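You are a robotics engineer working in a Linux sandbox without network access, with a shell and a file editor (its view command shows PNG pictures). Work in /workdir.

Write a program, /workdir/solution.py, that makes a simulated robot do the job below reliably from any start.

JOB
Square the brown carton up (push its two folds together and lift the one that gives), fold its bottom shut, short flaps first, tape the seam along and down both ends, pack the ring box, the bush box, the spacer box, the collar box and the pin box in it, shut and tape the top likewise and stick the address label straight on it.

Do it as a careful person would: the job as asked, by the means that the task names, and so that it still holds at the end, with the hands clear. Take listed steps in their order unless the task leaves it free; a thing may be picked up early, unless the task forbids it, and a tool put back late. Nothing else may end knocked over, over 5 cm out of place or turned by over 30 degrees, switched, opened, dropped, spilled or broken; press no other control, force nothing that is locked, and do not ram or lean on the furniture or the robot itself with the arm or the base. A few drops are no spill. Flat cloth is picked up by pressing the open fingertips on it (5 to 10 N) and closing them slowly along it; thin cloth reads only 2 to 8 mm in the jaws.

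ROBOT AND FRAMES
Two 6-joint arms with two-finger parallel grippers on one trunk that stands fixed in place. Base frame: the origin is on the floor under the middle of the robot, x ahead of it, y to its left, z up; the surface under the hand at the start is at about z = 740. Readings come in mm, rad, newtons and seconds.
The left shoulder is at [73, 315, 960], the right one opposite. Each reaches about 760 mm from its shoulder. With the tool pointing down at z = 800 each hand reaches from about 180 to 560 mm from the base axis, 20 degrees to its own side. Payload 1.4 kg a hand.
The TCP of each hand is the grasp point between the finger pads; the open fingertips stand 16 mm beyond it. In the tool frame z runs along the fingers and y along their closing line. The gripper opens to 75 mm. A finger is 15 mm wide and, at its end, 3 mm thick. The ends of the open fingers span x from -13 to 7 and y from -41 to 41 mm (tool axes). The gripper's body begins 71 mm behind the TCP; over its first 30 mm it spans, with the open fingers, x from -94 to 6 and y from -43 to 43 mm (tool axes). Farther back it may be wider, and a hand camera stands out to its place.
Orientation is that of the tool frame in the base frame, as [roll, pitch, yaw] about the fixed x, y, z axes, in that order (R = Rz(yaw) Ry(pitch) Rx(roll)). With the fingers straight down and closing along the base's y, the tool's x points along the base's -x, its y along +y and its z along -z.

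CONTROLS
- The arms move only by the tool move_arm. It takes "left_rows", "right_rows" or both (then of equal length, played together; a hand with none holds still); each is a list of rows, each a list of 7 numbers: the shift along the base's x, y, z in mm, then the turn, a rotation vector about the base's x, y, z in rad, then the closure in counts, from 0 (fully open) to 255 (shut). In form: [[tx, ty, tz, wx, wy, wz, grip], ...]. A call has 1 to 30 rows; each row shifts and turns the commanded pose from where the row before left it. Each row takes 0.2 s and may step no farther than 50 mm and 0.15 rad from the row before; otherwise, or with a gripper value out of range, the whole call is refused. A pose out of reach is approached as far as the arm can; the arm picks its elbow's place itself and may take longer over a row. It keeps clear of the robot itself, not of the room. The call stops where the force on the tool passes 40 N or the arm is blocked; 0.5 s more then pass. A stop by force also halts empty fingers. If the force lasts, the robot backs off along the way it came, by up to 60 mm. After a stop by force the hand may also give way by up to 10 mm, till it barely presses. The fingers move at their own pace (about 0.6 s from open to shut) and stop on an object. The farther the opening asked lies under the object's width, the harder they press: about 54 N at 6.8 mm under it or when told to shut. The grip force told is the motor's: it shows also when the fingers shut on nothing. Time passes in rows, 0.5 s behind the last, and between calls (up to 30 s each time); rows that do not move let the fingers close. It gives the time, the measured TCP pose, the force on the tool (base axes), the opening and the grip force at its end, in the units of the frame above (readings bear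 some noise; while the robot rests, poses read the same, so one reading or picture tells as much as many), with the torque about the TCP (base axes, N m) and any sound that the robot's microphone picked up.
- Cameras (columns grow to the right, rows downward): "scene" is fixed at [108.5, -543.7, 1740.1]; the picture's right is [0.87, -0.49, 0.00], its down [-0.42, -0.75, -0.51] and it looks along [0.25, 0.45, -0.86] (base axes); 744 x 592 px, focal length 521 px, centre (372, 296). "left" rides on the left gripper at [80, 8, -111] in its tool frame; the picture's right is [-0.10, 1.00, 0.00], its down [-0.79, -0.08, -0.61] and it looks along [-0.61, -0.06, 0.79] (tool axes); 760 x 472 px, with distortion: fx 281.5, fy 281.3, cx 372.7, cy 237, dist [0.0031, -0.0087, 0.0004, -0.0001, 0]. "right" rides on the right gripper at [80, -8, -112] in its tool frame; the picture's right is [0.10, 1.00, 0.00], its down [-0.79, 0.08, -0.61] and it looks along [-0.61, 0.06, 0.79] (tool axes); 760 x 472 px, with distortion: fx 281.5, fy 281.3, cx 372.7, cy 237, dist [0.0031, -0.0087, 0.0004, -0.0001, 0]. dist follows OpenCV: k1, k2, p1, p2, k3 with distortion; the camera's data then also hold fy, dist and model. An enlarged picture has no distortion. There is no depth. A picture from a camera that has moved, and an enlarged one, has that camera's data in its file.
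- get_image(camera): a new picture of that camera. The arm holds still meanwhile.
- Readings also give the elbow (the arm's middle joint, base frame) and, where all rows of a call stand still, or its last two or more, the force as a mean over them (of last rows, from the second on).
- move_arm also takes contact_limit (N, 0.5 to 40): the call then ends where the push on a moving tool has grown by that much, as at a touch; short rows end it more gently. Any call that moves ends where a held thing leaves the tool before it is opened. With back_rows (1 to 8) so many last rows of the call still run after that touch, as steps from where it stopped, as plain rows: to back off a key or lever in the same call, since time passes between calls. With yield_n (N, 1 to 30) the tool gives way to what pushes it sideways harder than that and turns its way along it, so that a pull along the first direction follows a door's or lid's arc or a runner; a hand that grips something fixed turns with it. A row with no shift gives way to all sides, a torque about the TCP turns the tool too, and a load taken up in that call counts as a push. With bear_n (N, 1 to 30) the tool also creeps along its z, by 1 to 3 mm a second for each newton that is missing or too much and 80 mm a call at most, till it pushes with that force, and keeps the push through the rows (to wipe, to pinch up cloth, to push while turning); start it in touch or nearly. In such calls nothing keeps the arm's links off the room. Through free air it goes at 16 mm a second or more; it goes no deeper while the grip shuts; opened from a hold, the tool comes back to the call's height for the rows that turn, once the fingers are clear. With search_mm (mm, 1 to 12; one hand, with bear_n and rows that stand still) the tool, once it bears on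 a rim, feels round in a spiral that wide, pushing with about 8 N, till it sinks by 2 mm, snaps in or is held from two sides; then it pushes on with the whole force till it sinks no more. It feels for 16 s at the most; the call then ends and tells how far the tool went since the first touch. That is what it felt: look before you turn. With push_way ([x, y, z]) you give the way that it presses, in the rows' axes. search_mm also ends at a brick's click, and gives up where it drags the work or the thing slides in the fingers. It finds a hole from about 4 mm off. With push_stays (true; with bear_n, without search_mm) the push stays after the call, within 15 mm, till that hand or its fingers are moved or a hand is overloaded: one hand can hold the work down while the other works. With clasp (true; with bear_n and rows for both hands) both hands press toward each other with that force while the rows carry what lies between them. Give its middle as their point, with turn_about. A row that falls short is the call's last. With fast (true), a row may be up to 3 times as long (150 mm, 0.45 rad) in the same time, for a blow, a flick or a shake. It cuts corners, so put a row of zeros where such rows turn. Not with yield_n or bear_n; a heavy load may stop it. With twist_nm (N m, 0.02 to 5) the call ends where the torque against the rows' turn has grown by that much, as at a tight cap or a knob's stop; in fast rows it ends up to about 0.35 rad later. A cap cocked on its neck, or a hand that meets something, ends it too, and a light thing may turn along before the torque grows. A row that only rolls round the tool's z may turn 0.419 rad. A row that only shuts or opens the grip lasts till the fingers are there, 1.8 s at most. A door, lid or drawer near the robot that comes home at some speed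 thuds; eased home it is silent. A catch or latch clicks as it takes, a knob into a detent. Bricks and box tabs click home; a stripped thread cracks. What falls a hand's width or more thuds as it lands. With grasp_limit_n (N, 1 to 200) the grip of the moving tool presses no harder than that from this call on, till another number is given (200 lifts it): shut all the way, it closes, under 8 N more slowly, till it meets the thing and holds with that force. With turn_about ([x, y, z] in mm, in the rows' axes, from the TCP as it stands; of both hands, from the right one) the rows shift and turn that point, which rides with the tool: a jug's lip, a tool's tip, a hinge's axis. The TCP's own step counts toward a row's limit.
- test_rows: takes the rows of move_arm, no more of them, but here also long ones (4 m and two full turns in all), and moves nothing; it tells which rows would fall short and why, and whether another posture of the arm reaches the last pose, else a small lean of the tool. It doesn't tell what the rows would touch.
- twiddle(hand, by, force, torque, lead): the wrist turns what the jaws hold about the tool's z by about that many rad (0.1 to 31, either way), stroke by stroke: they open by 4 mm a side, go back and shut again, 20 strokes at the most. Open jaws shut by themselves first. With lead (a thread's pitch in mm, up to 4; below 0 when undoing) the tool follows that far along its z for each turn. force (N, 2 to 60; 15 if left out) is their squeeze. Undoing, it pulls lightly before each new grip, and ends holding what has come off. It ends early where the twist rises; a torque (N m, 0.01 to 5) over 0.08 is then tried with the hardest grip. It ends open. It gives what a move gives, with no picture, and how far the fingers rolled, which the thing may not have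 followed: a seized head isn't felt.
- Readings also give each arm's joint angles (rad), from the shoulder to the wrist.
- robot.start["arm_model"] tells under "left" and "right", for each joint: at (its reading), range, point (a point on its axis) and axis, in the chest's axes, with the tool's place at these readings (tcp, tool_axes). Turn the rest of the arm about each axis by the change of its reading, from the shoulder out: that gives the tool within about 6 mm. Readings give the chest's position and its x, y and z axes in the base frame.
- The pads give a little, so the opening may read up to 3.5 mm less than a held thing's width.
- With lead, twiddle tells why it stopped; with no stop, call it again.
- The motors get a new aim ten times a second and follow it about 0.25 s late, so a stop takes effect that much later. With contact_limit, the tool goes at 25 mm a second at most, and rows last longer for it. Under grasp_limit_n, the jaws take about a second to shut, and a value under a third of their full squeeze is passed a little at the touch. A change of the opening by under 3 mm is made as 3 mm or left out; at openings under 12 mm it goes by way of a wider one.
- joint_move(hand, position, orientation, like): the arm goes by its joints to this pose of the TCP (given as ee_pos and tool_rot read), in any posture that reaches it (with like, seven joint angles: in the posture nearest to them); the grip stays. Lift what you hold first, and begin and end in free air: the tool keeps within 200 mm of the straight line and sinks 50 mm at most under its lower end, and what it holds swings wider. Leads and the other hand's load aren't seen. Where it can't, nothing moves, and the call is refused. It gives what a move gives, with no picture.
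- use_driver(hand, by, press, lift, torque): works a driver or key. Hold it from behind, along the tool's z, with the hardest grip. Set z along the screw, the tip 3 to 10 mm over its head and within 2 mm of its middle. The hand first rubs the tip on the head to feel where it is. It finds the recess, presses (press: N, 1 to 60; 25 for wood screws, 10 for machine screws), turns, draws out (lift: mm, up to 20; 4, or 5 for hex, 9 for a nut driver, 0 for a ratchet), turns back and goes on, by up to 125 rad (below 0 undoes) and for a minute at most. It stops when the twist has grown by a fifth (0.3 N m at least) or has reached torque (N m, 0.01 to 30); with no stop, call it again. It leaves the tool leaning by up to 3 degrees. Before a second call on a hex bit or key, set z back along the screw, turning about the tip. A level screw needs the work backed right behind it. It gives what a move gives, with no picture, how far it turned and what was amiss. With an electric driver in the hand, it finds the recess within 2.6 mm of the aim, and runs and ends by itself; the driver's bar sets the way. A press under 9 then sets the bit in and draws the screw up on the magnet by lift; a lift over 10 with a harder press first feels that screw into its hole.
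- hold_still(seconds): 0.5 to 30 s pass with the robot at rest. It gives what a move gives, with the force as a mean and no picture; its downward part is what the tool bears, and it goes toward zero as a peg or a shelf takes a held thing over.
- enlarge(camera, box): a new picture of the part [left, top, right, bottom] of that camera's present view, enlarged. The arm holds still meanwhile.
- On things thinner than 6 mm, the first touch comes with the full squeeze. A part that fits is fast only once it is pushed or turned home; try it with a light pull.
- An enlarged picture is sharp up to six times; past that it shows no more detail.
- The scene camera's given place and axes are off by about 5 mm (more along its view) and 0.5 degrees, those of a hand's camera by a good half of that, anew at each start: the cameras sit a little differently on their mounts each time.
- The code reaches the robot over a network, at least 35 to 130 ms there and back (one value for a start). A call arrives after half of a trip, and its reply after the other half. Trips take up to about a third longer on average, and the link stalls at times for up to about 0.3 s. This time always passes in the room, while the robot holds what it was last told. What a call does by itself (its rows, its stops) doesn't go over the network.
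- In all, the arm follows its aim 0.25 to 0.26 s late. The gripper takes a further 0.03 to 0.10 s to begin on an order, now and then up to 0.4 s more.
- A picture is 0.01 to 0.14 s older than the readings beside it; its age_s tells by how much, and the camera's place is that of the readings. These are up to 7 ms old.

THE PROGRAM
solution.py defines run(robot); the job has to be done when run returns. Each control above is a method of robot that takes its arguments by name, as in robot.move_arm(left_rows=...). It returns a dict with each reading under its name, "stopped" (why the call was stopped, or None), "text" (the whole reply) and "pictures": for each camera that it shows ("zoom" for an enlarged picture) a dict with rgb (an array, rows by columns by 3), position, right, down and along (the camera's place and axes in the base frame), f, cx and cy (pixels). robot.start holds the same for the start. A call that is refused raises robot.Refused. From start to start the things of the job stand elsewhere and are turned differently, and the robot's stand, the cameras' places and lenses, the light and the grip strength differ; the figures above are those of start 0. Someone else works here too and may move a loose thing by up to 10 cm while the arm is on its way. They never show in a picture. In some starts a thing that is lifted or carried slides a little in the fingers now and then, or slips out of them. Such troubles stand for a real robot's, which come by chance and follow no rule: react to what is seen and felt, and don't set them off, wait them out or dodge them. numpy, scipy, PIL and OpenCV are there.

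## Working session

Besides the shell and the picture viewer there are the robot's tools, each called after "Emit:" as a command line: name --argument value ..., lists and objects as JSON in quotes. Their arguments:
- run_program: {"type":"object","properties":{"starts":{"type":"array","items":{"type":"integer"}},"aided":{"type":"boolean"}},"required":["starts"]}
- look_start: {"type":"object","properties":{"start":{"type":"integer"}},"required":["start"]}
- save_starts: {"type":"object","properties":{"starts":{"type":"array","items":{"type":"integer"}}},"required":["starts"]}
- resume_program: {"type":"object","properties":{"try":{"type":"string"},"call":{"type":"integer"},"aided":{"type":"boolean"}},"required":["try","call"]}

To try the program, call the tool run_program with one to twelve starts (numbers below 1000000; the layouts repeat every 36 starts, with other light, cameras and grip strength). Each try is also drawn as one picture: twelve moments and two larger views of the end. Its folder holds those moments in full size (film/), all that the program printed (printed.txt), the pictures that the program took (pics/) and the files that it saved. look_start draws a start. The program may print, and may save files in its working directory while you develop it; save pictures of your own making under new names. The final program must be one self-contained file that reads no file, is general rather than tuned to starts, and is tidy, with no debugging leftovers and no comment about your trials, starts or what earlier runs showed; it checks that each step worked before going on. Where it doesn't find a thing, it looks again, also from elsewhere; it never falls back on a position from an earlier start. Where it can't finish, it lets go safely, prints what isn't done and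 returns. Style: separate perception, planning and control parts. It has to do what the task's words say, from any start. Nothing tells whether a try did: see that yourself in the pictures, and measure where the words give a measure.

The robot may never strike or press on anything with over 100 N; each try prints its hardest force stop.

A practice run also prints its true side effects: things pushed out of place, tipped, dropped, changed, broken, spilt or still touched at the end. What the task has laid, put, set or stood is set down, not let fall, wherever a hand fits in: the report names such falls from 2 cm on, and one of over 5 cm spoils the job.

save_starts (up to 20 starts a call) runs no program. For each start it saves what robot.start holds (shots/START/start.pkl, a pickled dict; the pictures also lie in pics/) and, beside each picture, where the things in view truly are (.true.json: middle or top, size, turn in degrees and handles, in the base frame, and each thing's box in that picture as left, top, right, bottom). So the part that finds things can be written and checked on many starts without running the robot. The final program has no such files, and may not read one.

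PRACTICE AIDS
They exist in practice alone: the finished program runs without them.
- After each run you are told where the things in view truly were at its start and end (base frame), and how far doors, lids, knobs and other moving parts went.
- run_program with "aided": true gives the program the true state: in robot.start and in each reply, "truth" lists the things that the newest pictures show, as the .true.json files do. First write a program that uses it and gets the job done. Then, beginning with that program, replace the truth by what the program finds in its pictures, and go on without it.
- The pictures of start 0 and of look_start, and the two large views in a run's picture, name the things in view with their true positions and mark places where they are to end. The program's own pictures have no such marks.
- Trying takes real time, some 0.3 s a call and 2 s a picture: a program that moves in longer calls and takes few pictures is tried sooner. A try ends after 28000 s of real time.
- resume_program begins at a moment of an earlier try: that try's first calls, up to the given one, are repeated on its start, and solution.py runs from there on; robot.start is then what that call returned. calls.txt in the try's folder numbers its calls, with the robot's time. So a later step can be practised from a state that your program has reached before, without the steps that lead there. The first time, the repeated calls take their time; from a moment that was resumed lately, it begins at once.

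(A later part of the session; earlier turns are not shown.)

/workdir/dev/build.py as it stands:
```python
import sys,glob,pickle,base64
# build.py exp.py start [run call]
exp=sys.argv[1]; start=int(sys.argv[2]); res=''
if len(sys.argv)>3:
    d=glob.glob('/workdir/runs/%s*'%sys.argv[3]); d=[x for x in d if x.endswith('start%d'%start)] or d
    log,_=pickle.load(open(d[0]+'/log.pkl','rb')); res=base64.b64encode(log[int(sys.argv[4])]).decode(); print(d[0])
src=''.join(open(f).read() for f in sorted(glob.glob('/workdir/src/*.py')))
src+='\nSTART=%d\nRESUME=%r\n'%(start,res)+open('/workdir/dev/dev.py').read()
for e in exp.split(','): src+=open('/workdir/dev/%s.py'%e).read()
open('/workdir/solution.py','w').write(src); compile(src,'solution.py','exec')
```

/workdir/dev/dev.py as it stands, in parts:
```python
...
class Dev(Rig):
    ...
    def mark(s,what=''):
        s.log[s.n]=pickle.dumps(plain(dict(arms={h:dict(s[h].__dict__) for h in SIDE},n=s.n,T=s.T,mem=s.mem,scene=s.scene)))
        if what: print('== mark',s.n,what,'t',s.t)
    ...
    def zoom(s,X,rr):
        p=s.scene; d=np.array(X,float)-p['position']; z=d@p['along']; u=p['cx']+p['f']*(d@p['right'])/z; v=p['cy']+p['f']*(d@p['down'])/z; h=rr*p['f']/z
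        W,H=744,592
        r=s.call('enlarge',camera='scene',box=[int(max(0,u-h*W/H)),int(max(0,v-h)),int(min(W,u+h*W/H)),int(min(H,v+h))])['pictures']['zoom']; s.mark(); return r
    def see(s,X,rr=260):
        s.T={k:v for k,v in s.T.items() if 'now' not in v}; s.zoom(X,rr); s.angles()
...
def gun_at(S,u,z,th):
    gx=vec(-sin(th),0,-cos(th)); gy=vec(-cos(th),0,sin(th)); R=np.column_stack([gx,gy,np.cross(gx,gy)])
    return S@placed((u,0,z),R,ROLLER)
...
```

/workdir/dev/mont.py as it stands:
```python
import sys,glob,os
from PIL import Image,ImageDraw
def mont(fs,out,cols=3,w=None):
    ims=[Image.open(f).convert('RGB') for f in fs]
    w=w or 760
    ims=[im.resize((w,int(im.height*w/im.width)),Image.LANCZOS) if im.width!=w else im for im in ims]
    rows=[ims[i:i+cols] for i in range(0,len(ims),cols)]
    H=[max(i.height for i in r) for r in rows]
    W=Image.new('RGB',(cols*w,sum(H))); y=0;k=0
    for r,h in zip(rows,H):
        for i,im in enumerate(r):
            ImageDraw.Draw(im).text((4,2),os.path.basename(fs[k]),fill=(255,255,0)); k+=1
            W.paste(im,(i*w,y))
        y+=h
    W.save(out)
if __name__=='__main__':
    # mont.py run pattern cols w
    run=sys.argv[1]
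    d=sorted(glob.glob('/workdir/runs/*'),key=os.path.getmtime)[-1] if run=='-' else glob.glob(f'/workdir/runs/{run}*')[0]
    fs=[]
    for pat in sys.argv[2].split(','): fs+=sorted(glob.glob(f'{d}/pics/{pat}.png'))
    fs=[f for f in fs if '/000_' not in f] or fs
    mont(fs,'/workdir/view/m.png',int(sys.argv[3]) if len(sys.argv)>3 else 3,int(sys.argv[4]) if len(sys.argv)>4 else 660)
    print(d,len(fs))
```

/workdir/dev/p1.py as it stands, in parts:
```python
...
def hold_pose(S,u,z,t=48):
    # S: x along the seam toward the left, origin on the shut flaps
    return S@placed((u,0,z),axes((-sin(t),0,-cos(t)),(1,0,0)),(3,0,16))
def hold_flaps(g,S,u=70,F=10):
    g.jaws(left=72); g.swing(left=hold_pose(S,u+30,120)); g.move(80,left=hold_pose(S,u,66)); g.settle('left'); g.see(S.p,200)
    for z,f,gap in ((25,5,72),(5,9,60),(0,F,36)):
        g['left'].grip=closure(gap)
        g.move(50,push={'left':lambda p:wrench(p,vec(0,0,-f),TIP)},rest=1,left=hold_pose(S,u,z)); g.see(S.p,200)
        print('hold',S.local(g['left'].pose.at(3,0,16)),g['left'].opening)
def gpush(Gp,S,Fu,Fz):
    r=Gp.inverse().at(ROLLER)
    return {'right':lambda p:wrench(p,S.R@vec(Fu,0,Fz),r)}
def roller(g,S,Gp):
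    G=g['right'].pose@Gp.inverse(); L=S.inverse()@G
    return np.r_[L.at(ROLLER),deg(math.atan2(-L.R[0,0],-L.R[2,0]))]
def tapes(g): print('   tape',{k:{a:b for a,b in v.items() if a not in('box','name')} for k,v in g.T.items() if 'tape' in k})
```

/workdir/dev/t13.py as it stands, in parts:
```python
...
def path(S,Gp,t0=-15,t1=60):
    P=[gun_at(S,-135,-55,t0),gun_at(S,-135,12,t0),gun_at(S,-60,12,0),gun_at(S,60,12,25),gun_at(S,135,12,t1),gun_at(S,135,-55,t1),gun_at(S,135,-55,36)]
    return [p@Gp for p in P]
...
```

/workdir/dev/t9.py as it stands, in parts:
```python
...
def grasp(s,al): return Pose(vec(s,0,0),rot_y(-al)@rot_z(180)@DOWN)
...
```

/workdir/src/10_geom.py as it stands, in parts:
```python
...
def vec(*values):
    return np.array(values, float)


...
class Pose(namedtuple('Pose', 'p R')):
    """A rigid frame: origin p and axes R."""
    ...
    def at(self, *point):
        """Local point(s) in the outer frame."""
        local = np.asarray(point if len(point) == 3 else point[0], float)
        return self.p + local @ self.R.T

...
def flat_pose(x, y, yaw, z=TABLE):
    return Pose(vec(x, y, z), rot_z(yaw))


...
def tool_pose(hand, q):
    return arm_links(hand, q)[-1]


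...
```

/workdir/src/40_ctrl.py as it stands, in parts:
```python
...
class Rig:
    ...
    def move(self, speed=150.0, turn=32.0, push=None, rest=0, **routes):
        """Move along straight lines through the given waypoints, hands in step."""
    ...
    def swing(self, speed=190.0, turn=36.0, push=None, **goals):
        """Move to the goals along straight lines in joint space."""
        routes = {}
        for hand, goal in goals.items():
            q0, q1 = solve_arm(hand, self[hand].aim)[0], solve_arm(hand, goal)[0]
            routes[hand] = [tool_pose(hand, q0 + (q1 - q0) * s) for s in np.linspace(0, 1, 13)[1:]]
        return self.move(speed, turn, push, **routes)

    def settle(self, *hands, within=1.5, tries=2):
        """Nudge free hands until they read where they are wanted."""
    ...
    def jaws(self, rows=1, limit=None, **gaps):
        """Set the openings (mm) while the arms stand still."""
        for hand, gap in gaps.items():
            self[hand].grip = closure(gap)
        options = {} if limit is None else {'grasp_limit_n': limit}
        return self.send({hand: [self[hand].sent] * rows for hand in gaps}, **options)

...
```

View /workdir/view/m.png

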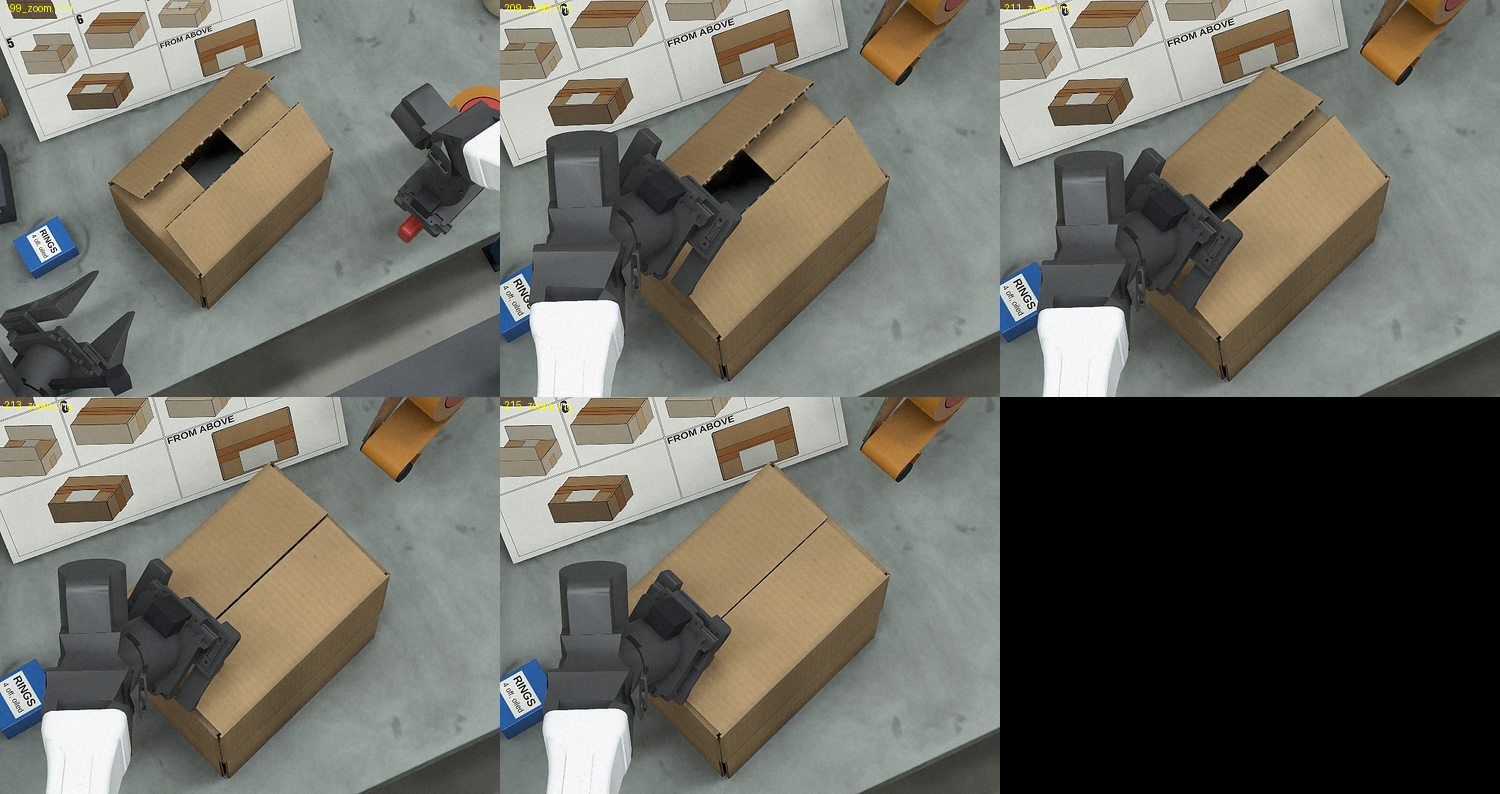

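```bash
cd /workdir; cat > dev/e32.py <<'E'
@guarded
def run(g):
    g.say=False
    S=g.mem['S']; Gp=grasp(45,1)
    def go(v,Fu,Fz,*pts,rest=0,see=True):
        g.move(v,push=gpush(Gp,S,Fu,Fz),rest=rest,right=[gun_at(S,*p)@Gp for p in pts]); print(g.n,pts[-1],roller(g,S,Gp),g['right'].force)
        if see: g.see(S.at(pts[-1][0]/2,0,0),170)
    go(80,0,0,(-160,-50,-15),see=False); g.settle('right'); g.mark('ready')
    go(30,3,0,(-136,-50,-15),rest=2)
    go(30,3,1,(-136,-20,-15))
    go(30,2,0,(-136,-2,-15))
    go(30,2,-3,(-132,8,-15),(-122,12,-15),(-100,12,-12))
    go(40,1.5,-5,(-50,12,-5))
    go(40,1.5,-5,(0,12,0)); tapes(g); g.mark('mid')
    g.move(left=[hold_pose(S,75,25),hold_pose(S,250,90)]); g.see(S.p,170); g.mark('free')
    go(40,1.5,-5,(60,12,25))
    go(40,1.5,-4,(110,12,55)); g.mark('end')
E
python3 dev/build.py p1,e32 6 033 167
```

```text
/workdir/runs/033_start6
```

Emit:
resume_program --try "033_start6" --call 167 --aided true

```text
start 6: the program ran to its end; ended at 266 s after 19 calls; force stops 0; side effects: order gun is still touched; picture: runs/034_start6/film.png
truly, at the start (base frame, mm): brown carton middle [502.0, 14.0, 742.0], turned -88.0 degrees; ring box middle [533.0, 234.0, 760.0], turned -174.0 degrees; brown carton inside top [457.0, 13.0, 828.0], turned -88.0 degrees; bush box middle [364.0, 417.0, 757.0], turned -82.0 degrees; spacer box middle [357.0, 302.0, 755.0], turned 174.0 degrees; collar box middle [513.0, 358.0, 756.0], turned 44.0 degrees; pin box middle [321.0, -524.0, 754.0], turned 103.0 degrees; address label middle [632.0, 310.0, 815.0], turned -103.0 degrees; red tape gun middle [484.0, -373.0, 769.0], turned -3.0 degrees; brown carton right bottom flap middle [417.0, -193.0,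 745.0], turned to -0.0 degrees (shut 90.0, open 0.0); brown carton back bottom flap middle [412.0, -158.0, 752.0], turned to 0.0 degrees (shut 90.0, open 0.0); delivery note pad middle [530.0, 470.0, 746.0], turned -93.0 degrees; twine spool middle [610.0, -570.0, 785.0], turned -90.0 degrees; brown carton back wall middle [506.0, -156.0, 752.0], turned to 178.0 degrees (shut 90.0, open 0.0); brown carton right top flap middle [597.0, -188.0, 745.0], turned to -0.0 degrees (shut 90.0, open 0.0)
truly, at the end (base frame, mm): brown carton middle [335.0, 171.0, 876.0], turned -73.0 degrees; ring box middle [533.0, 234.0, 760.0], turned -174.0 degrees; brown carton inside top [418.0, 196.0, 921.0], turned -73.0 degrees; bush box middle [364.0, 417.0, 757.0], turned -82.0 degrees; spacer box middle [341.0, 336.0, 755.0], turned -176.0 degrees; collar box middle [513.0, 358.0, 756.0], turned 44.0 degrees; pin box middle [321.0, -524.0, 754.0], turned 103.0 degrees; address label middle [632.0, 310.0, 815.0], turned -103.0 degrees; red tape gun middle [425.0, 118.0, 1065.0], turned -82.0 degrees; brown carton left bottom flap middle [394.0, 268.0, 921.0], turned to 93.3 degrees (shut 90.0, open 0.0); brown carton back bottom flap middle [470.0, 205.0, 954.0], turned to 52.1 degrees (shut 90.0, open 0.0); brown carton front bottom flap middle [368.0, 181.0, 953.0], turned to 53.4 degrees (shut 90.0, open 0.0); brown carton left wall middle [383.0, 309.0, 876.0], turned to 87.7 degrees (shut 90.0, open 0.0); brown carton right bottom flap middle [443.0, 118.0, 921.0], turned to 92.9 degrees (shut 90.0, open 0.0); brown carton back wall middle [502.0, 215.0, 876.0], turned to 92.3 degrees (shut 90.0, open 0.0); brown carton right wall middle [454.0, 76.0, 876.0], turned to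 87.7 degrees (shut 90.0, open 0.0)
truly, parts that move: brown carton right bottom flap turns from 90 (shut) to 0 (open) degrees: -0 at the start, -0 to 93 on the way, 92.9 at the end; brown carton back bottom flap turns from 90 (shut) to 0 (open) degrees: 0 at the start, 0 to 90.4 on the way, 52.1 at the end; brown carton back wall turns from 90 (shut) to 0 (open) degrees: 178 at the start, 91.8 to 178 on the way, 92.3 at the end; brown carton right top flap turns from 90 (shut) to 0 (open) degrees: -0 at the start, -0 to -0 on the way, -0 at the end; brown carton left wall turns from 90 (shut) to 0 (open) degrees: 88.2 at the start, 87.7 to 88.2 on the way, 87.7 at the end; brown carton left bottom flap turns from 90 (shut) to 0 (open) degrees: 93.3 at the start, 93.3 to 93.3 on the way, 93.3 at the end; brown carton left top flap turns from 90 (shut) to 0 (open) degrees: 1.2 at the start, 1.2 to 1.2 on the way, 1.2 at the end; brown carton front bottom flap turns from 90 (shut) to 0 (open) degrees: 46 at the start, 46 to 90.4 on the way, 53.4 at the end
168 (-160, -50, -15) [-159.9    1.7  -50.6  -15.3] [ 1.5 -1.6  1.1]
== mark 168 ready t 239.9
169 (-136, -50, -15) [-139.1    0.   -50.7  -14.7] [ 9.9 -4.4 -2.8]
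   #170 bb=90 fb=90 lb=93 rb=93 lt=1 bw=92 lw=88 [398.0, -47.0, 876.0] [240.0, 101.0, 4.0] -70.0 90
171 (-136, -20, -15) [-135.5   -1.8  -15.8  -15.3] [ -0.6  -4.  -10. ]
   #172 bb=90 fb=90 lb=93 rb=93 lt=1 bw=92 lw=88 [399.0, -45.0, 877.0] [240.0, 101.0, 4.0] -69.0 90
173 (-136, -2, -15) [-137.2    2.6   -7.3  -14.5] [  0.   -2.8 -11.3]
   #174 bb=90 fb=90 lb=93 rb=93 lt=1 bw=92 lw=88 [399.0, -46.0, 877.0] [240.0, 101.0, 4.0] -69.0 90
  !! 175 heard: rip
175 (-100, 12, -12) [-128.6   13.7  -16.9   -8.3] [10.  -4.8 -2.1]
   #176 bb=90 fb=90 lb=93 rb=93 lt=1 bw=92 lw=88 [395.0, -40.0, 879.0] [240.0, 101.0, 4.0] -70.0 90
177 (-50, 12, -5) [-86.3  32.7 -36.9   0.2] [ 3.9 -5.1 -5.6]
   #178 bb=90 fb=90 lb=93 rb=93 bw=92 lw=88 rw=88 [378.0, 0.0, 876.0] [240.0, 101.0, 4.0] -71.0 90
179 (0, 12, 0) [-33.6  45.4 -46.4   6.1] [ -5.6 -10.   -9. ]
   #180 bb=90 fb=90 lb=93 rb=93 bw=92 lw=88 rw=88 [360.0, 51.0, 876.0] [240.0, 101.0, 4.0] -74.0 90
   tape {'red tape gun': {'centre': [484.0, -90.0, 1027.0], 'size': [307.0, 125.0, 58.0], 'yaw': -126.0, 'tilt': 80, 'foot_top_z': [864.0, 1190.0], 'handles': [[490.0, -57.0, 1116.0]]}}
== mark 180 mid t 253.9
  !! 181 heard: snap
   #182 bb=53 fb=53 lb=93 rb=93 bw=92 lw=88 rw=88 [352.0, 82.0, 876.0] [240.0, 101.0, 4.0] -76.0 90
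== mark 182 free t 256.6
183 (60, 12, 25) [ 60.1  25.1 -28.2  26.6] [ -4.8 -10.6  -7.6]
   #184 bb=53 fb=53 lb=93 rb=93 bw=92 lw=88 rw=88 [340.0, 154.0, 876.0] [240.0, 101.0, 4.0] -75.0 90
185 (110, 12, 55) [87.5 15.8 -0.6 44.3] [ -4.9 -29.1  -5.4]
   #186 bb=52 fb=53 lb=93 rb=93 bw=92 lw=88 rw=88 [335.0, 171.0, 876.0] [240.0, 101.0, 4.0] -73.0 90
== mark 186 end t 265.9
```

```bash
cd /workdir; python3 dev/mont.py - '*zoom' 4 450
```

```text
/workdir/runs/034_start6 10
```

View /workdir/view/m.png

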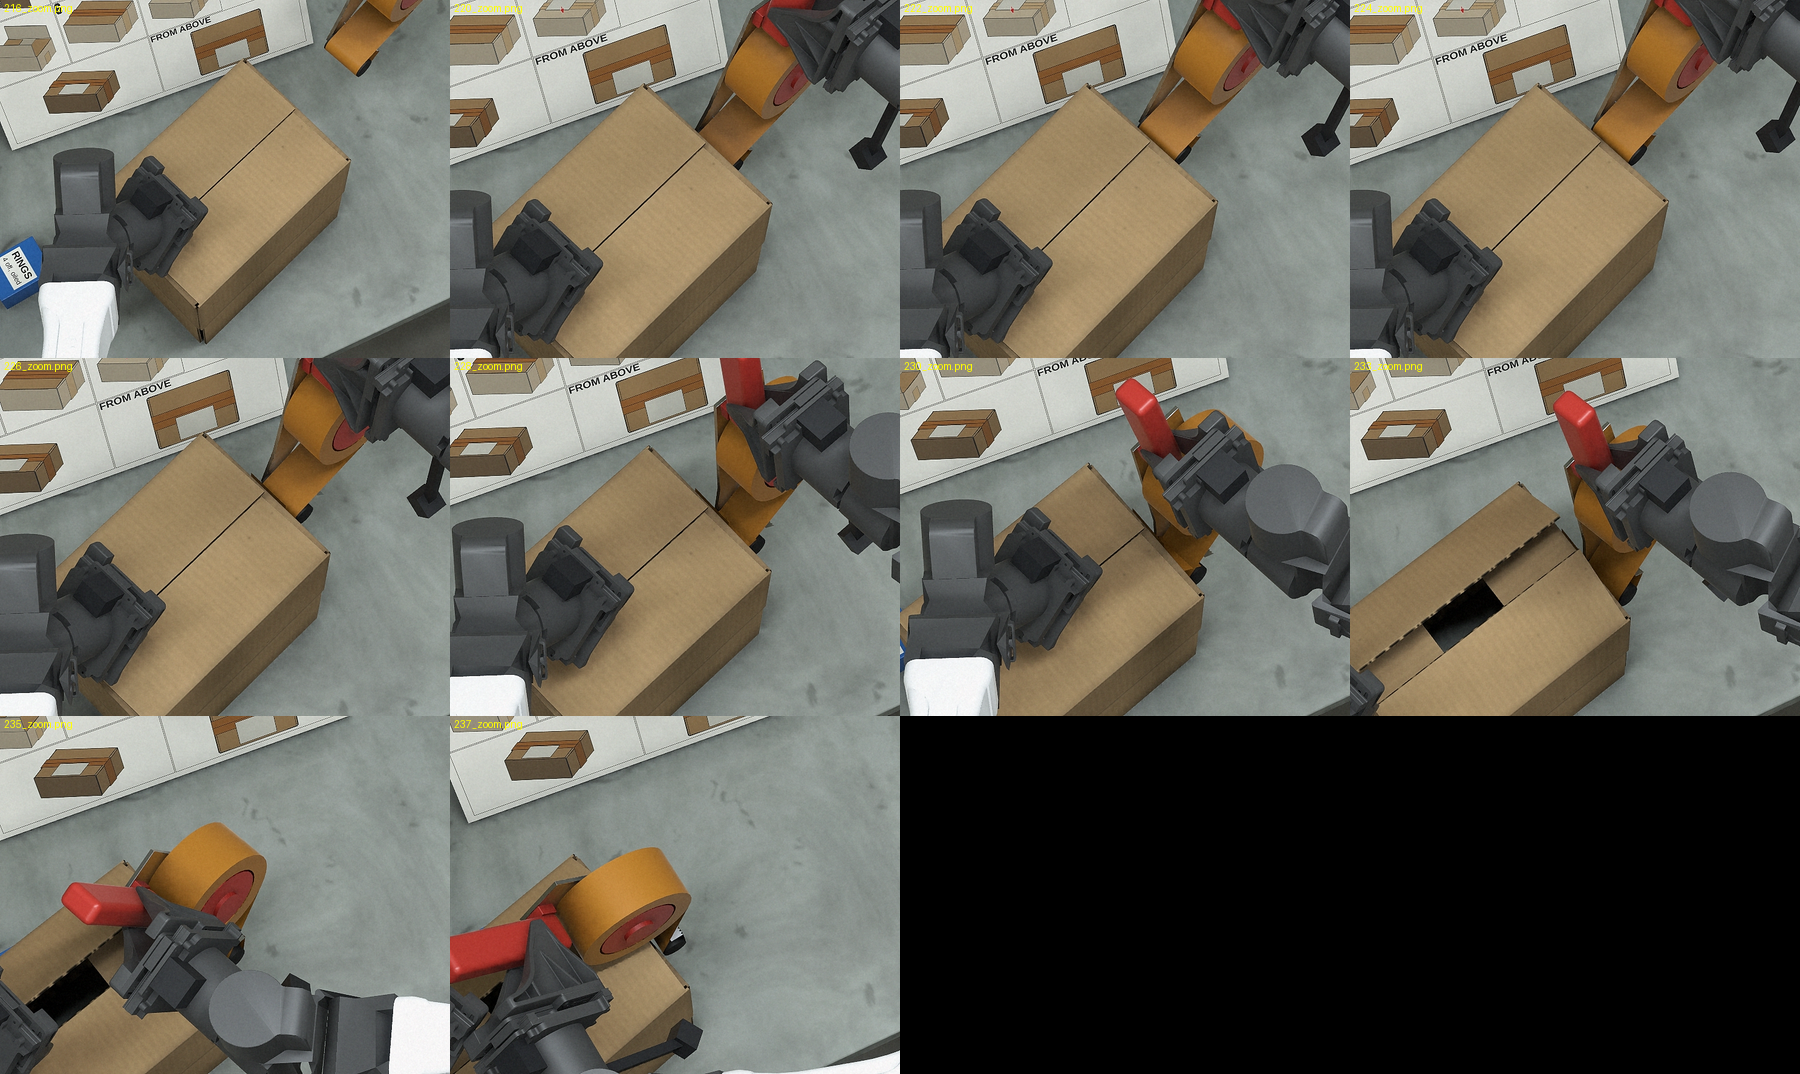

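```bash
cd /workdir; cat > dev/e32.py <<'E'
@guarded
def run(g):
    g.say=False
    S=g.mem['S']; Gp=grasp(45,1)
    def go(v,Fu,Fz,*pts,rest=0,see=True):
        g.move(v,push=gpush(Gp,S,Fu,Fz),rest=rest,right=[gun_at(S,*p)@Gp for p in pts]); print(g.n,pts[-1],roller(g,S,Gp),g['right'].force)
        if see: g.see(S.at(pts[-1][0]*.7,0,0),130)
    g.move(left=hold_pose(S,70,30)); g.jaws(left=72); g.move(left=hold_pose(S,70,75))
    hold_flaps(g,S,0,13); g.mark('held')
    go(80,0,0,(-160,-50,-15),see=False); g.settle('right'); g.mark('ready')
    go(30,6,0,(-136,-50,-15),rest=2)
    go(30,3,0,(-136,-20,-15))
    go(30,0,0,(-138,40,-15)); tapes(g)
    go(30,0,0,(-105,40,-15)); g.mark('over')
    go(30,0,-5,(-100,12,-12),rest=1)
    go(40,1.5,-5,(-50,12,-10)); g.mark('run')
E
python3 dev/build.py p1,e32 6 033 167
```

```text
/workdir/runs/033_start6
```

Emit:
resume_program --try "033_start6" --call 167 --aided true

```text
start 6: the program ran to its end; ended at 270 s after 29 calls; force stops 0; side effects: order carton back bottom is still touched; order carton front bottom is still touched; order gun is still touched; picture: runs/035_start6/film.png
truly, at the start (base frame, mm): brown carton middle [502.0, 14.0, 742.0], turned -88.0 degrees; ring box middle [533.0, 234.0, 760.0], turned -174.0 degrees; brown carton inside top [457.0, 13.0, 828.0], turned -88.0 degrees; bush box middle [364.0, 417.0, 757.0], turned -82.0 degrees; spacer box middle [357.0, 302.0, 755.0], turned 174.0 degrees; collar box middle [513.0, 358.0, 756.0], turned 44.0 degrees; pin box middle [321.0, -524.0, 754.0], turned 103.0 degrees; address label middle [632.0, 310.0, 815.0], turned -103.0 degrees; red tape gun middle [484.0, -373.0, 769.0], turned -3.0 degrees; brown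 carton right bottom flap middle [417.0, -193.0, 745.0], turned to -0.0 degrees (shut 90.0, open 0.0); brown carton back bottom flap middle [412.0, -158.0, 752.0], turned to 0.0 degrees (shut 90.0, open 0.0); delivery note pad middle [530.0, 470.0, 746.0], turned -93.0 degrees; twine spool middle [610.0, -570.0, 785.0], turned -90.0 degrees; brown carton back wall middle [506.0, -156.0, 752.0], turned to 178.0 degrees (shut 90.0, open 0.0); brown carton right top flap middle [597.0, -188.0, 745.0], turned to -0.0 degrees (shut 90.0, open 0.0)
truly, at the end (base frame, mm): brown carton middle [394.0, -30.0, 876.0], turned -68.0 degrees; ring box middle [533.0, 234.0, 760.0], turned -174.0 degrees; brown carton inside top [475.0, 3.0, 921.0], turned -68.0 degrees; bush box middle [364.0, 417.0, 757.0], turned -82.0 degrees; spacer box middle [357.0, 302.0, 755.0], turned 174.0 degrees; collar box middle [513.0, 358.0, 756.0], turned 44.0 degrees; pin box middle [321.0, -524.0, 754.0], turned 103.0 degrees; address label middle [632.0, 310.0, 815.0], turned -103.0 degrees; brown carton front bottom flap middle [434.0, -14.0, 927.0], turned to 90.4 degrees (shut 90.0, open 0.0); brown carton back bottom flap middle [518.0, 13.0, 927.0], turned to 90.3 degrees (shut 90.0, open 0.0); brown carton right bottom flap middle [506.0, -73.0, 921.0], turned to 93.0 degrees (shut 90.0, open 0.0); red tape gun middle [515.0, -123.0, 1070.0], turned 113.0 degrees; brown carton left bottom flap middle [446.0, 73.0, 921.0], turned to 93.3 degrees (shut 90.0, open 0.0); brown carton back wall middle [558.0, 29.0, 876.0], turned to 92.0 degrees (shut 90.0, open 0.0); brown carton right wall middle [521.0, -113.0, 876.0], turned to 88.0 degrees (shut 90.0, open 0.0); brown carton left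 wall middle [431.0, 113.0, 876.0], turned to 88.0 degrees (shut 90.0, open 0.0)
truly, parts that move: brown carton right bottom flap turns from 90 (shut) to 0 (open) degrees: -0 at the start, -0 to 93 on the way, 93 at the end; brown carton back bottom flap turns from 90 (shut) to 0 (open) degrees: 0 at the start, 0 to 90.4 on the way, 90.3 at the end; brown carton back wall turns from 90 (shut) to 0 (open) degrees: 178 at the start, 91.8 to 178 on the way, 92 at the end; brown carton right top flap turns from 90 (shut) to 0 (open) degrees: -0 at the start, -0 to -0 on the way, -0 at the end; brown carton left bottom flap turns from 90 (shut) to 0 (open) degrees: 93.3 at the start, 93.3 to 93.3 on the way, 93.3 at the end; brown carton left wall turns from 90 (shut) to 0 (open) degrees: 88.2 at the start, 88 to 88.2 on the way, 88 at the end; brown carton front bottom flap turns from 90 (shut) to 0 (open) degrees: 90.3 at the start, 48.6 to 90.4 on the way, 90.4 at the end; brown carton left top flap turns from 90 (shut) to 0 (open) degrees: 1.2 at the start, 1.2 to 1.2 on the way, 1.2 at the end
   #176 bb=50 fb=49 lb=93 rb=93 bw=92 lw=88 rw=88 [396.0, -47.0, 876.0] [240.0, 101.0, 4.0] -70.0 90
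   #178 bb=67 fb=69 lb=93 rb=93 bw=92 lw=88 rw=88 [396.0, -47.0, 876.0] [240.0, 101.0, 4.0] -70.0 90
hold [ 2.8  1.  15.8] 72.7
   #180 bb=84 fb=84 lb=93 rb=93 bw=92 lw=88 rw=88 [396.0, -47.0, 876.0] [240.0, 101.0, 4.0] -70.0 90
hold [3.1 4.9 0.3] 59.8
   #182 bb=90 fb=90 lb=93 rb=93 bw=92 lw=88 rw=88 [396.0, -47.0, 876.0] [240.0, 101.0, 4.0] -70.0 90
hold [ 4.   3.1 -7.8] 35.8
== mark 182 held t 252.5
183 (-160, -50, -15) [-158.5    2.1  -51.6  -15.2] [ 1.1 -0.7  0.3]
== mark 184 ready t 255.9
  !! 185 heard: rip
185 (-136, -50, -15) [-119.3    1.8  -46.3  -16.9] [10.  -4.9 -3.2]
   #186 bb=90 fb=90 lb=93 rb=93 bw=92 lw=88 rw=88 [390.0, -31.0, 876.0] [240.0, 101.0, 4.0] -68.0 90
187 (-136, -20, -15) [-121.4    7.5  -25.6  -16.9] [ -0.4  -0.6 -10.2]
   #188 bb=90 fb=90 lb=93 rb=93 bw=92 lw=88 rw=88 [390.0, -31.0, 876.0] [240.0, 101.0, 4.0] -68.0 90
189 (-138, 40, -15) [-135.4    4.3   35.4  -15. ] [-0.5  0.8 -9.9]
   #190 bb=90 fb=90 lb=93 rb=93 bw=92 lw=88 rw=88 [390.0, -31.0, 876.0] [240.0, 101.0, 4.0] -68.0 90
   tape {'red tape gun': {'centre': [551.0, -218.0, 1089.0], 'size': [307.0, 125.0, 58.0], 'yaw': 114.0, 'tilt': 89, 'foot_top_z': [924.0, 1254.0], 'handles': [[555.0, -225.0, 1184.0]]}}
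191 (-105, 40, -15) [-103.9   -1.2   42.2  -15.1] [ 8.4 -0.3 -0.7]
   #192 bb=90 fb=90 lb=93 rb=93 bw=92 lw=88 rw=88 [390.0, -31.0, 876.0] [240.0, 101.0, 4.0] -68.0 90
== mark 192 over t 265.3
193 (-100, 12, -12) [-103.6    3.9    7.1  -11.4] [ 2.7 -0.6  4.1]
   #194 bb=90 fb=90 lb=93 rb=93 bw=92 lw=88 rw=88 [398.0, -28.0, 876.0] [240.0, 101.0, 4.0] -68.0 90
  !! 195 heard: rip, rip
195 (-50, 12, -10) [-38.9   5.8   8.9 -11.2] [ 4.2 -0.1  0.9]
   #196 bb=90 fb=90 lb=93 rb=93 bw=92 lw=88 rw=88 [394.0, -30.0, 876.0] [240.0, 101.0, 4.0] -68.0 90
== mark 196 run t 269.8
```

```bash
cd /workdir; python3 - <<'E'
import glob,sys
sys.path.insert(0,'dev'); from mont import mont
d=sorted(glob.glob('runs/*'))[-1]; fs=sorted(glob.glob(d+'/pics/*zoom.png'))[-6:]; mont(fs,'view/m.png',3,560)
E
cat > dev/last.py <<'E'
import glob,sys,os
sys.path.insert(0,'/workdir/dev'); from mont import mont
# last.py n cols w [pattern] [run]
d=sorted(glob.glob('/workdir/runs/%s*'%(sys.argv[5] if len(sys.argv)>5 else '')))[-1]; fs=sorted(glob.glob(d+'/pics/%s.png'%(sys.argv[4] if len(sys.argv)>4 else '*zoom')))[-int(sys.argv[1]):]
mont(fs,'/workdir/view/m.png',int(sys.argv[2]),int(sys.argv[3])); print(d,len(fs))
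E
```

```text
(no output)
```

View /workdir/view/m.png

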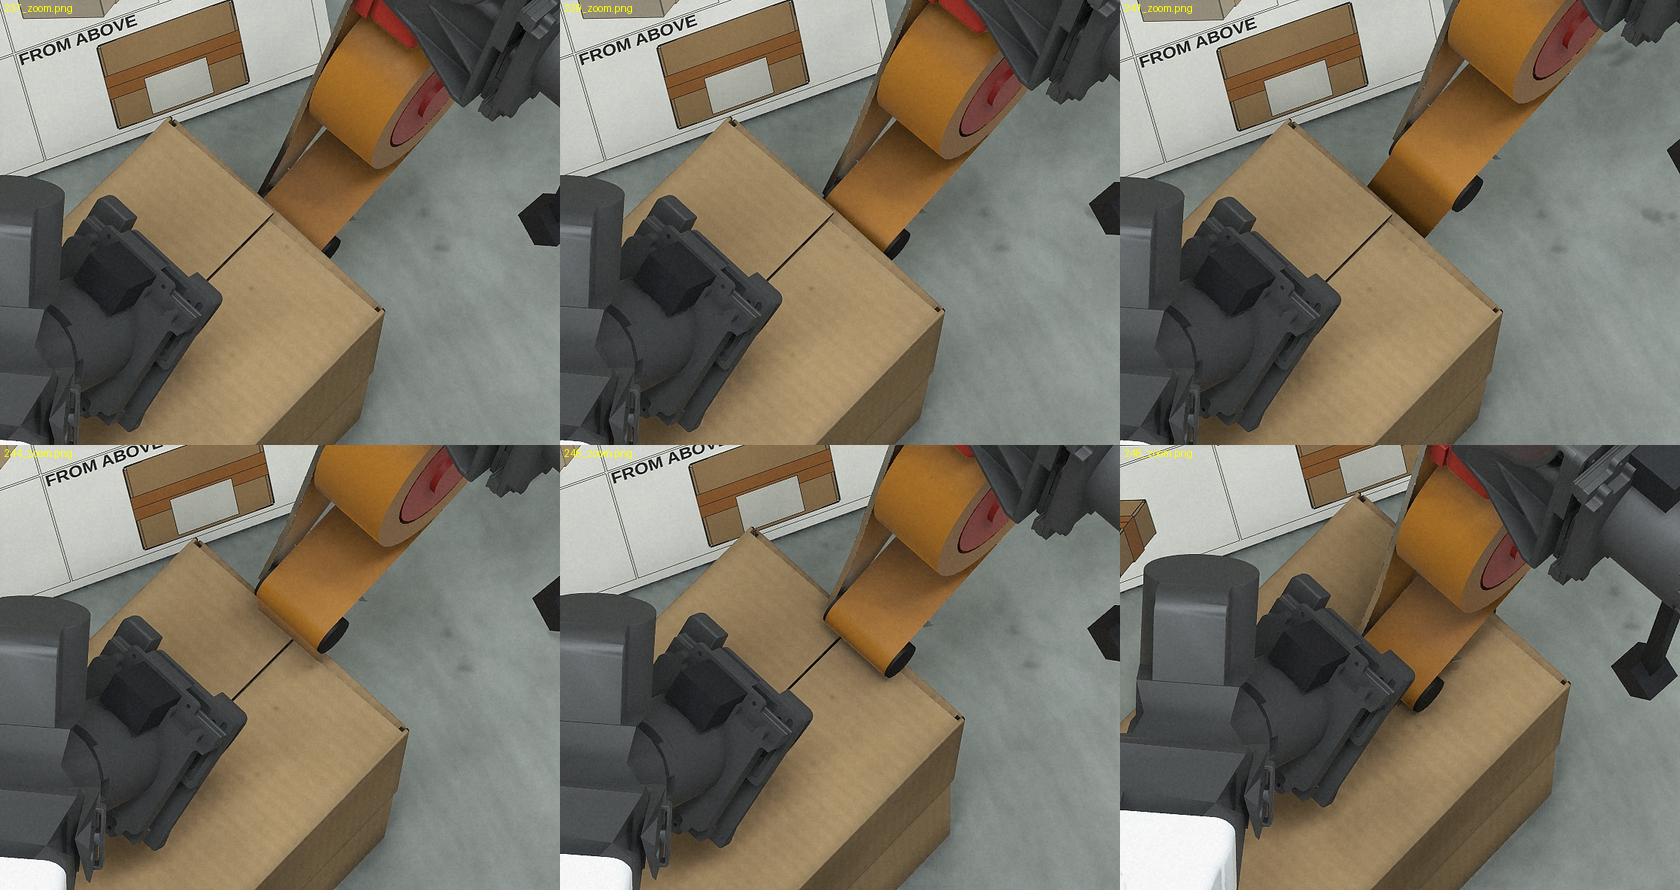

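```bash
cd /workdir; cat >> dev/p1.py <<'E'
def centre(g):
    t=g.T['brown carton']; Y=flat_pose(*t['centre'][:2],t['yaw']+90,t['centre'][2]); return Y@Pose(vec(87,0,0),np.eye(3))
E
cat > dev/e33.py <<'E'
@guarded
def run(g):
    g.say=False
    S0=g.mem['S']; S=flat_pose(475,3,112,931); Gp=grasp(45,1)
    def go(v,Fu,Fz,*pts,rest=0,see=True):
        g.move(v,push=gpush(Gp,S,Fu,Fz),rest=rest,right=[gun_at(S,*p)@Gp for p in pts]); print(g.n,pts[-1],roller(g,S,Gp),g['right'].force)
        if see: g.see(S.at(pts[-1][0]*.5,0,0),170)
    g.move(60,left=[hold_pose(S0,15,15),hold_pose(S0,60,50)]); g.see(S.p,170)
    g.move(left=[hold_pose(S0,200,60)]); g.swing(left=tool_pose('left',vec(-60,20,85,75,90,-50))); g.see(S.p,170); g.mark('free')
    go(40,0.5,-5,(0,12,0))
    go(40,0.5,-5,(60,12,15))
    go(40,0.5,-4,(108,12,30)); g.mark('end')
    go(40,0,0,(150,18,60)); 
    go(40,0,0,(146,-45,62)); g.mark('down')
    go(20,-1,0,(136,-45,62))
    go(20,-1,0,(138,-45,45))
    go(20,-1,0,(140,-45,30))
    go(40,0,0,(180,-45,30))
E
python3 dev/build.py p1,e33 6 035 196
```

```text
/workdir/runs/035_start6
```

Emit:
resume_program --try "035_start6" --call 196 --aided true

```text
start 6: the program ran to its end; ended at 306 s after 23 calls; force stops 0; side effects: order gun is still touched; picture: runs/036_start6/film.png
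truly, at the start (base frame, mm): brown carton middle [502.0, 14.0, 742.0], turned -88.0 degrees; ring box middle [533.0, 234.0, 760.0], turned -174.0 degrees; brown carton inside top [457.0, 13.0, 828.0], turned -88.0 degrees; bush box middle [364.0, 417.0, 757.0], turned -82.0 degrees; spacer box middle [357.0, 302.0, 755.0], turned 174.0 degrees; collar box middle [513.0, 358.0, 756.0], turned 44.0 degrees; pin box middle [321.0, -524.0, 754.0], turned 103.0 degrees; address label middle [632.0, 310.0, 815.0], turned -103.0 degrees; red tape gun middle [484.0, -373.0, 769.0], turned -3.0 degrees; brown carton right bottom flap middle [417.0, -193.0, 745.0], turned to -0.0 degrees (shut 90.0, open 0.0); brown carton back bottom flap middle [412.0, -158.0, 752.0], turned to 0.0 degrees (shut 90.0, open 0.0); delivery note pad middle [530.0, 470.0, 746.0], turned -93.0 degrees; twine spool middle [610.0, -570.0, 785.0], turned -90.0 degrees; brown carton back wall middle [506.0, -156.0, 752.0], turned to 178.0 degrees (shut 90.0, open 0.0); brown carton right top flap middle [597.0, -188.0, 745.0], turned to -0.0 degrees (shut 90.0, open 0.0)
truly, at the end (base frame, mm): brown carton middle [392.0, -31.0, 876.0], turned -68.0 degrees; ring box middle [533.0, 234.0, 760.0], turned -174.0 degrees; brown carton inside top [472.0, 1.0, 921.0], turned -68.0 degrees; bush box middle [364.0, 417.0, 757.0], turned -82.0 degrees; spacer box middle [357.0, 302.0, 755.0], turned 174.0 degrees; collar box middle [513.0, 358.0, 756.0], turned 44.0 degrees; pin box middle [321.0, -524.0, 754.0], turned 103.0 degrees; address label middle [632.0, 310.0, 815.0], turned -103.0 degrees; red tape gun middle [397.0, 199.0, 1029.0], turned -66.0 degrees; brown carton left bottom flap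 middle [443.0, 71.0, 921.0], turned to 93.3 degrees (shut 90.0, open 0.0); brown carton left wall middle [428.0, 112.0, 876.0], turned to 88.0 degrees (shut 90.0, open 0.0); brown carton front bottom flap middle [432.0, -15.0, 927.0], turned to 90.3 degrees (shut 90.0, open 0.0); brown carton back bottom flap middle [515.0, 12.0, 927.0], turned to 90.3 degrees (shut 90.0, open 0.0); brown carton left top flap middle [429.0, 111.0, 787.0], turned to 1.2 degrees (shut 90.0, open 0.0); brown carton back wall middle [555.0, 28.0, 876.0], turned to 92.0 degrees (shut 90.0, open 0.0); brown carton right bottom flap middle [504.0, -74.0, 921.0], turned to 93.0 degrees (shut 90.0, open 0.0)
truly, parts that move: brown carton right bottom flap turns from 90 (shut) to 0 (open) degrees: -0 at the start, -0 to 93 on the way, 93 at the end; brown carton back bottom flap turns from 90 (shut) to 0 (open) degrees: 0 at the start, 0 to 90.4 on the way, 90.3 at the end; brown carton back wall turns from 90 (shut) to 0 (open) degrees: 178 at the start, 91.8 to 178 on the way, 92 at the end; brown carton right top flap turns from 90 (shut) to 0 (open) degrees: -0 at the start, -0 to -0 on the way, -0 at the end; brown carton left bottom flap turns from 90 (shut) to 0 (open) degrees: 93.3 at the start, 93.3 to 93.3 on the way, 93.3 at the end; brown carton left wall turns from 90 (shut) to 0 (open) degrees: 88.2 at the start, 88 to 88.2 on the way, 88 at the end; brown carton front bottom flap turns from 90 (shut) to 0 (open) degrees: 90.3 at the start, 48.6 to 90.4 on the way, 90.3 at the end; brown carton left top flap turns from 90 (shut) to 0 (open) degrees: 1.2 at the start, 1.2 to 1.2 on the way, 1.2 at the end
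   #198 bb=90 fb=90 lb=93 rb=93 bw=92 lw=88 rw=88 [394.0, -30.0, 876.0] [240.0, 101.0, 4.0] -68.0 90
   #201 bb=90 fb=90 lb=93 rb=93 bw=92 lw=88 rw=88 [393.0, -30.0, 876.0] [240.0, 101.0, 4.0] -68.0 90
== mark 201 free t 277.8
  !! 202 heard: rip, rip
202 (0, 12, 0) [ 2.3  3.4  9.6 -0.2] [-4.8 -5.6 -3.9]
   #203 bb=90 fb=90 lb=93 rb=93 bw=92 lw=88 rw=88 [393.0, -30.0, 876.0] [240.0, 101.0, 4.0] -68.0 90
  !! 204 heard: rip, rip
204 (60, 12, 15) [59.6  2.7  9.2 15.1] [-4.  -7.9 -3.8]
   #205 bb=90 fb=90 lb=93 rb=93 bw=92 lw=88 rw=88 [393.0, -30.0, 876.0] [240.0, 101.0, 4.0] -68.0 90
  !! 206 heard: rip, rip
206 (108, 12, 30) [110.8   0.3  10.8  29.6] [ -3.3 -10.1  -3.1]
   #207 bb=90 fb=90 lb=93 rb=93 lt=1 bw=92 lw=88 [392.0, -30.0, 876.0] [240.0, 101.0, 4.0] -68.0 90
== mark 207 end t 288.6
208 (150, 18, 60) [151.    0.7  14.3  59.5] [ -4.2 -19.2  -7.1]
   #209 bb=90 fb=90 lb=93 lt=1 bw=92 lw=88 [392.0, -31.0, 876.0] [240.0, 101.0, 4.0] -68.0 90
210 (146, -45, 62) [149.9   0.1 -45.3  61. ] [ 0.1  1.7 -0.9]
   #211 bb=90 fb=90 lb=93 lt=1 bw=92 lw=88 [392.0, -31.0, 876.0] [240.0, 101.0, 4.0] -68.0 90
== mark 211 down t 295.6
212 (136, -45, 62) [131.2   0.9 -48.3  63. ] [ 3.7 12.8 -6. ]
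   #213 bb=90 fb=90 lb=93 lt=1 bw=92 lw=88 [392.0, -31.0, 876.0] [240.0, 101.0, 4.0] -68.0 90
214 (138, -45, 45) [132.1   3.1 -48.1  45.9] [ 2.4 13.1 -5.3]
   #215 bb=90 fb=90 lb=93 rb=93 lt=1 bw=92 lw=88 [392.0, -31.0, 876.0] [240.0, 101.0, 4.0] -68.0 90
216 (140, -45, 30) [135.5  -0.7 -45.5  30.4] [ 4.4 11.2 -4.4]
   #217 bb=90 fb=90 lb=93 rb=93 lt=1 bw=92 lw=88 [392.0, -31.0, 876.0] [240.0, 101.0, 4.0] -68.0 90
218 (180, -45, 30) [182.9   1.5 -46.4  29.1] [ -4.2 -14.   -5.4]
   #219 bb=90 fb=90 lb=93 rb=93 lt=1 bw=92 lw=88 [392.0, -31.0, 876.0] [240.0, 101.0, 4.0] -68.0 90
```

```bash
cd /workdir; python3 dev/last.py 11 4 450
```

```text
/workdir/runs/036_start6 11
```

View /workdir/view/m.png

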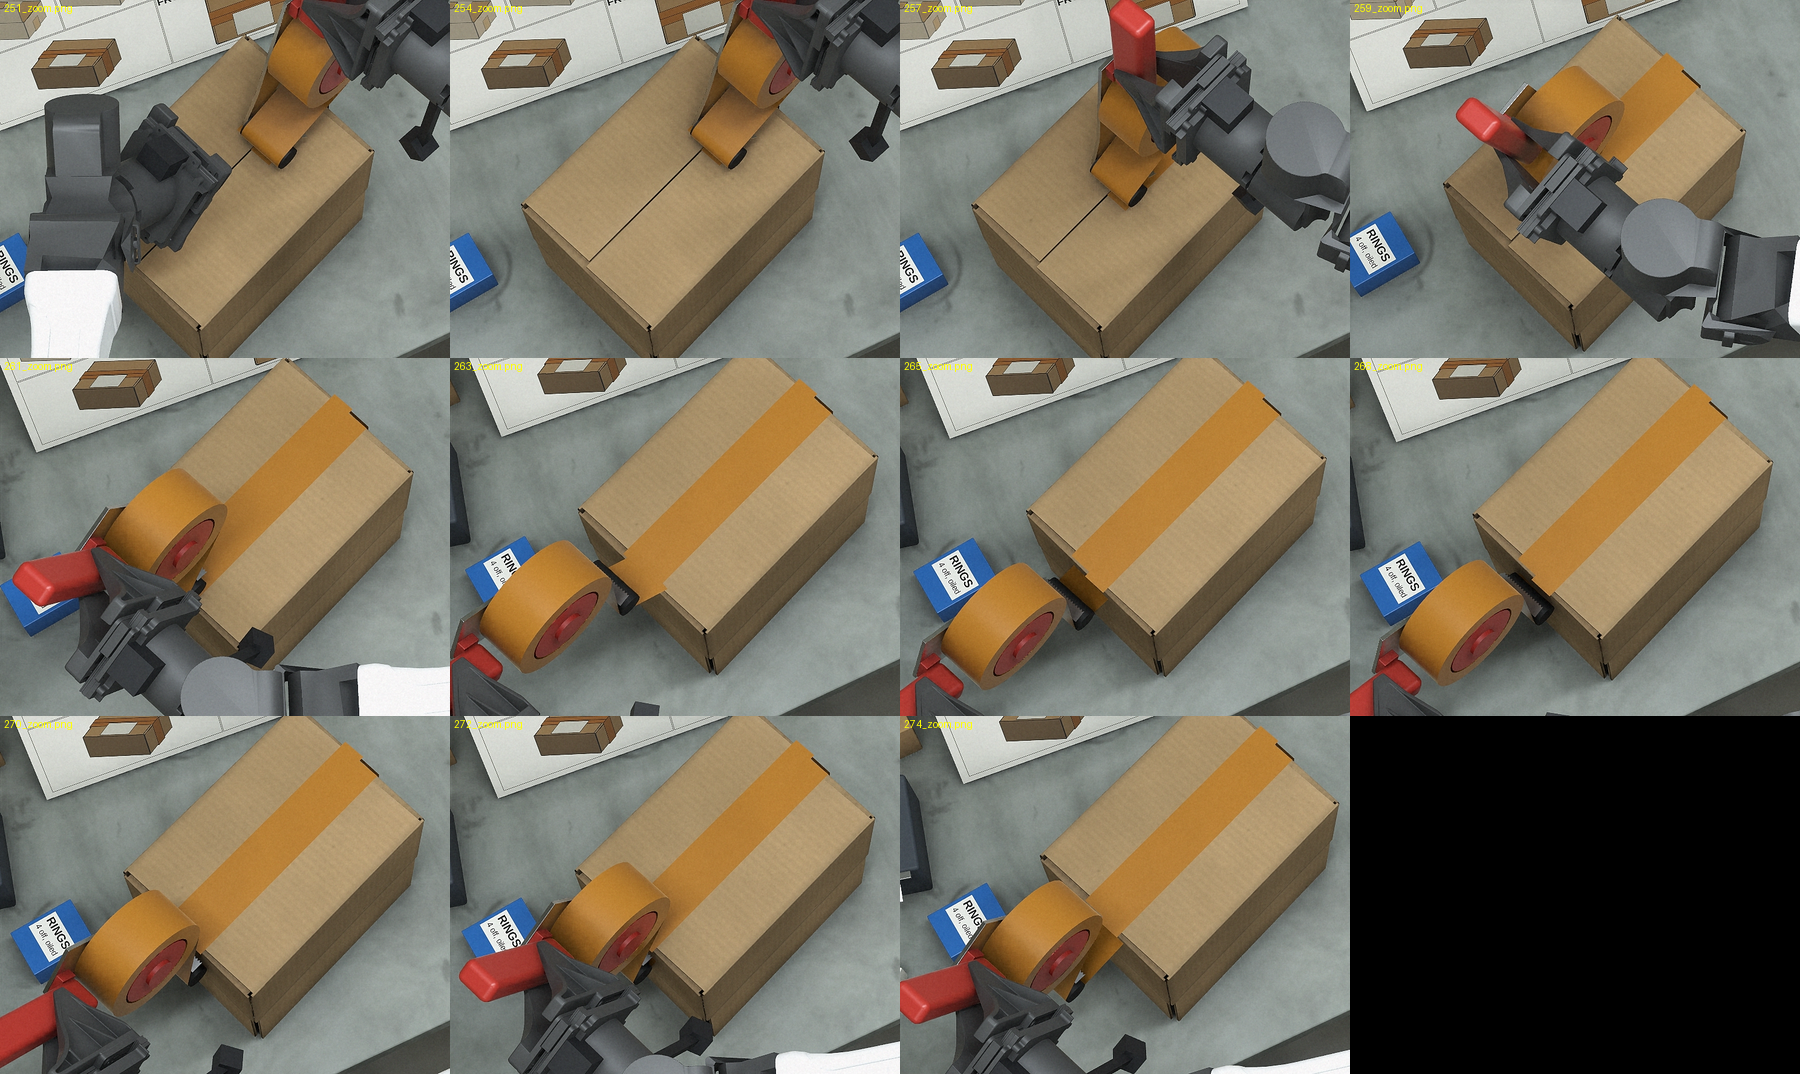

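```bash
cd /workdir; cat > dev/e34.py <<'E'
@guarded
def run(g):
    g.say=False
    S=flat_pose(475,3,112,931); Gp=grasp(45,1)
    def go(v,Fu,Fz,*pts,rest=0,see=True):
        g.move(v,push=gpush(Gp,S,Fu,Fz),rest=rest,right=[gun_at(S,*p)@Gp for p in pts]); print(g.n,pts[-1],roller(g,S,Gp),g['right'].force)
        if see: g.see(S.at(100,0,-20),110)
    go(20,0,0,(124,-45,62))
    go(20,0,0,(114,-55,62))
    go(20,0,0,(116,-55,42))
    go(20,0,0,(112,-50,25))
    go(20,0,0,(105,-45,15))
    go(40,0,0,(150,-45,15))
    go(40,0,0,(170,-65,-10))
    go(40,0,0,(200,-30,-10))
E
python3 dev/build.py p1,e34 6 036 211
```

```text
/workdir/runs/036_start6
```

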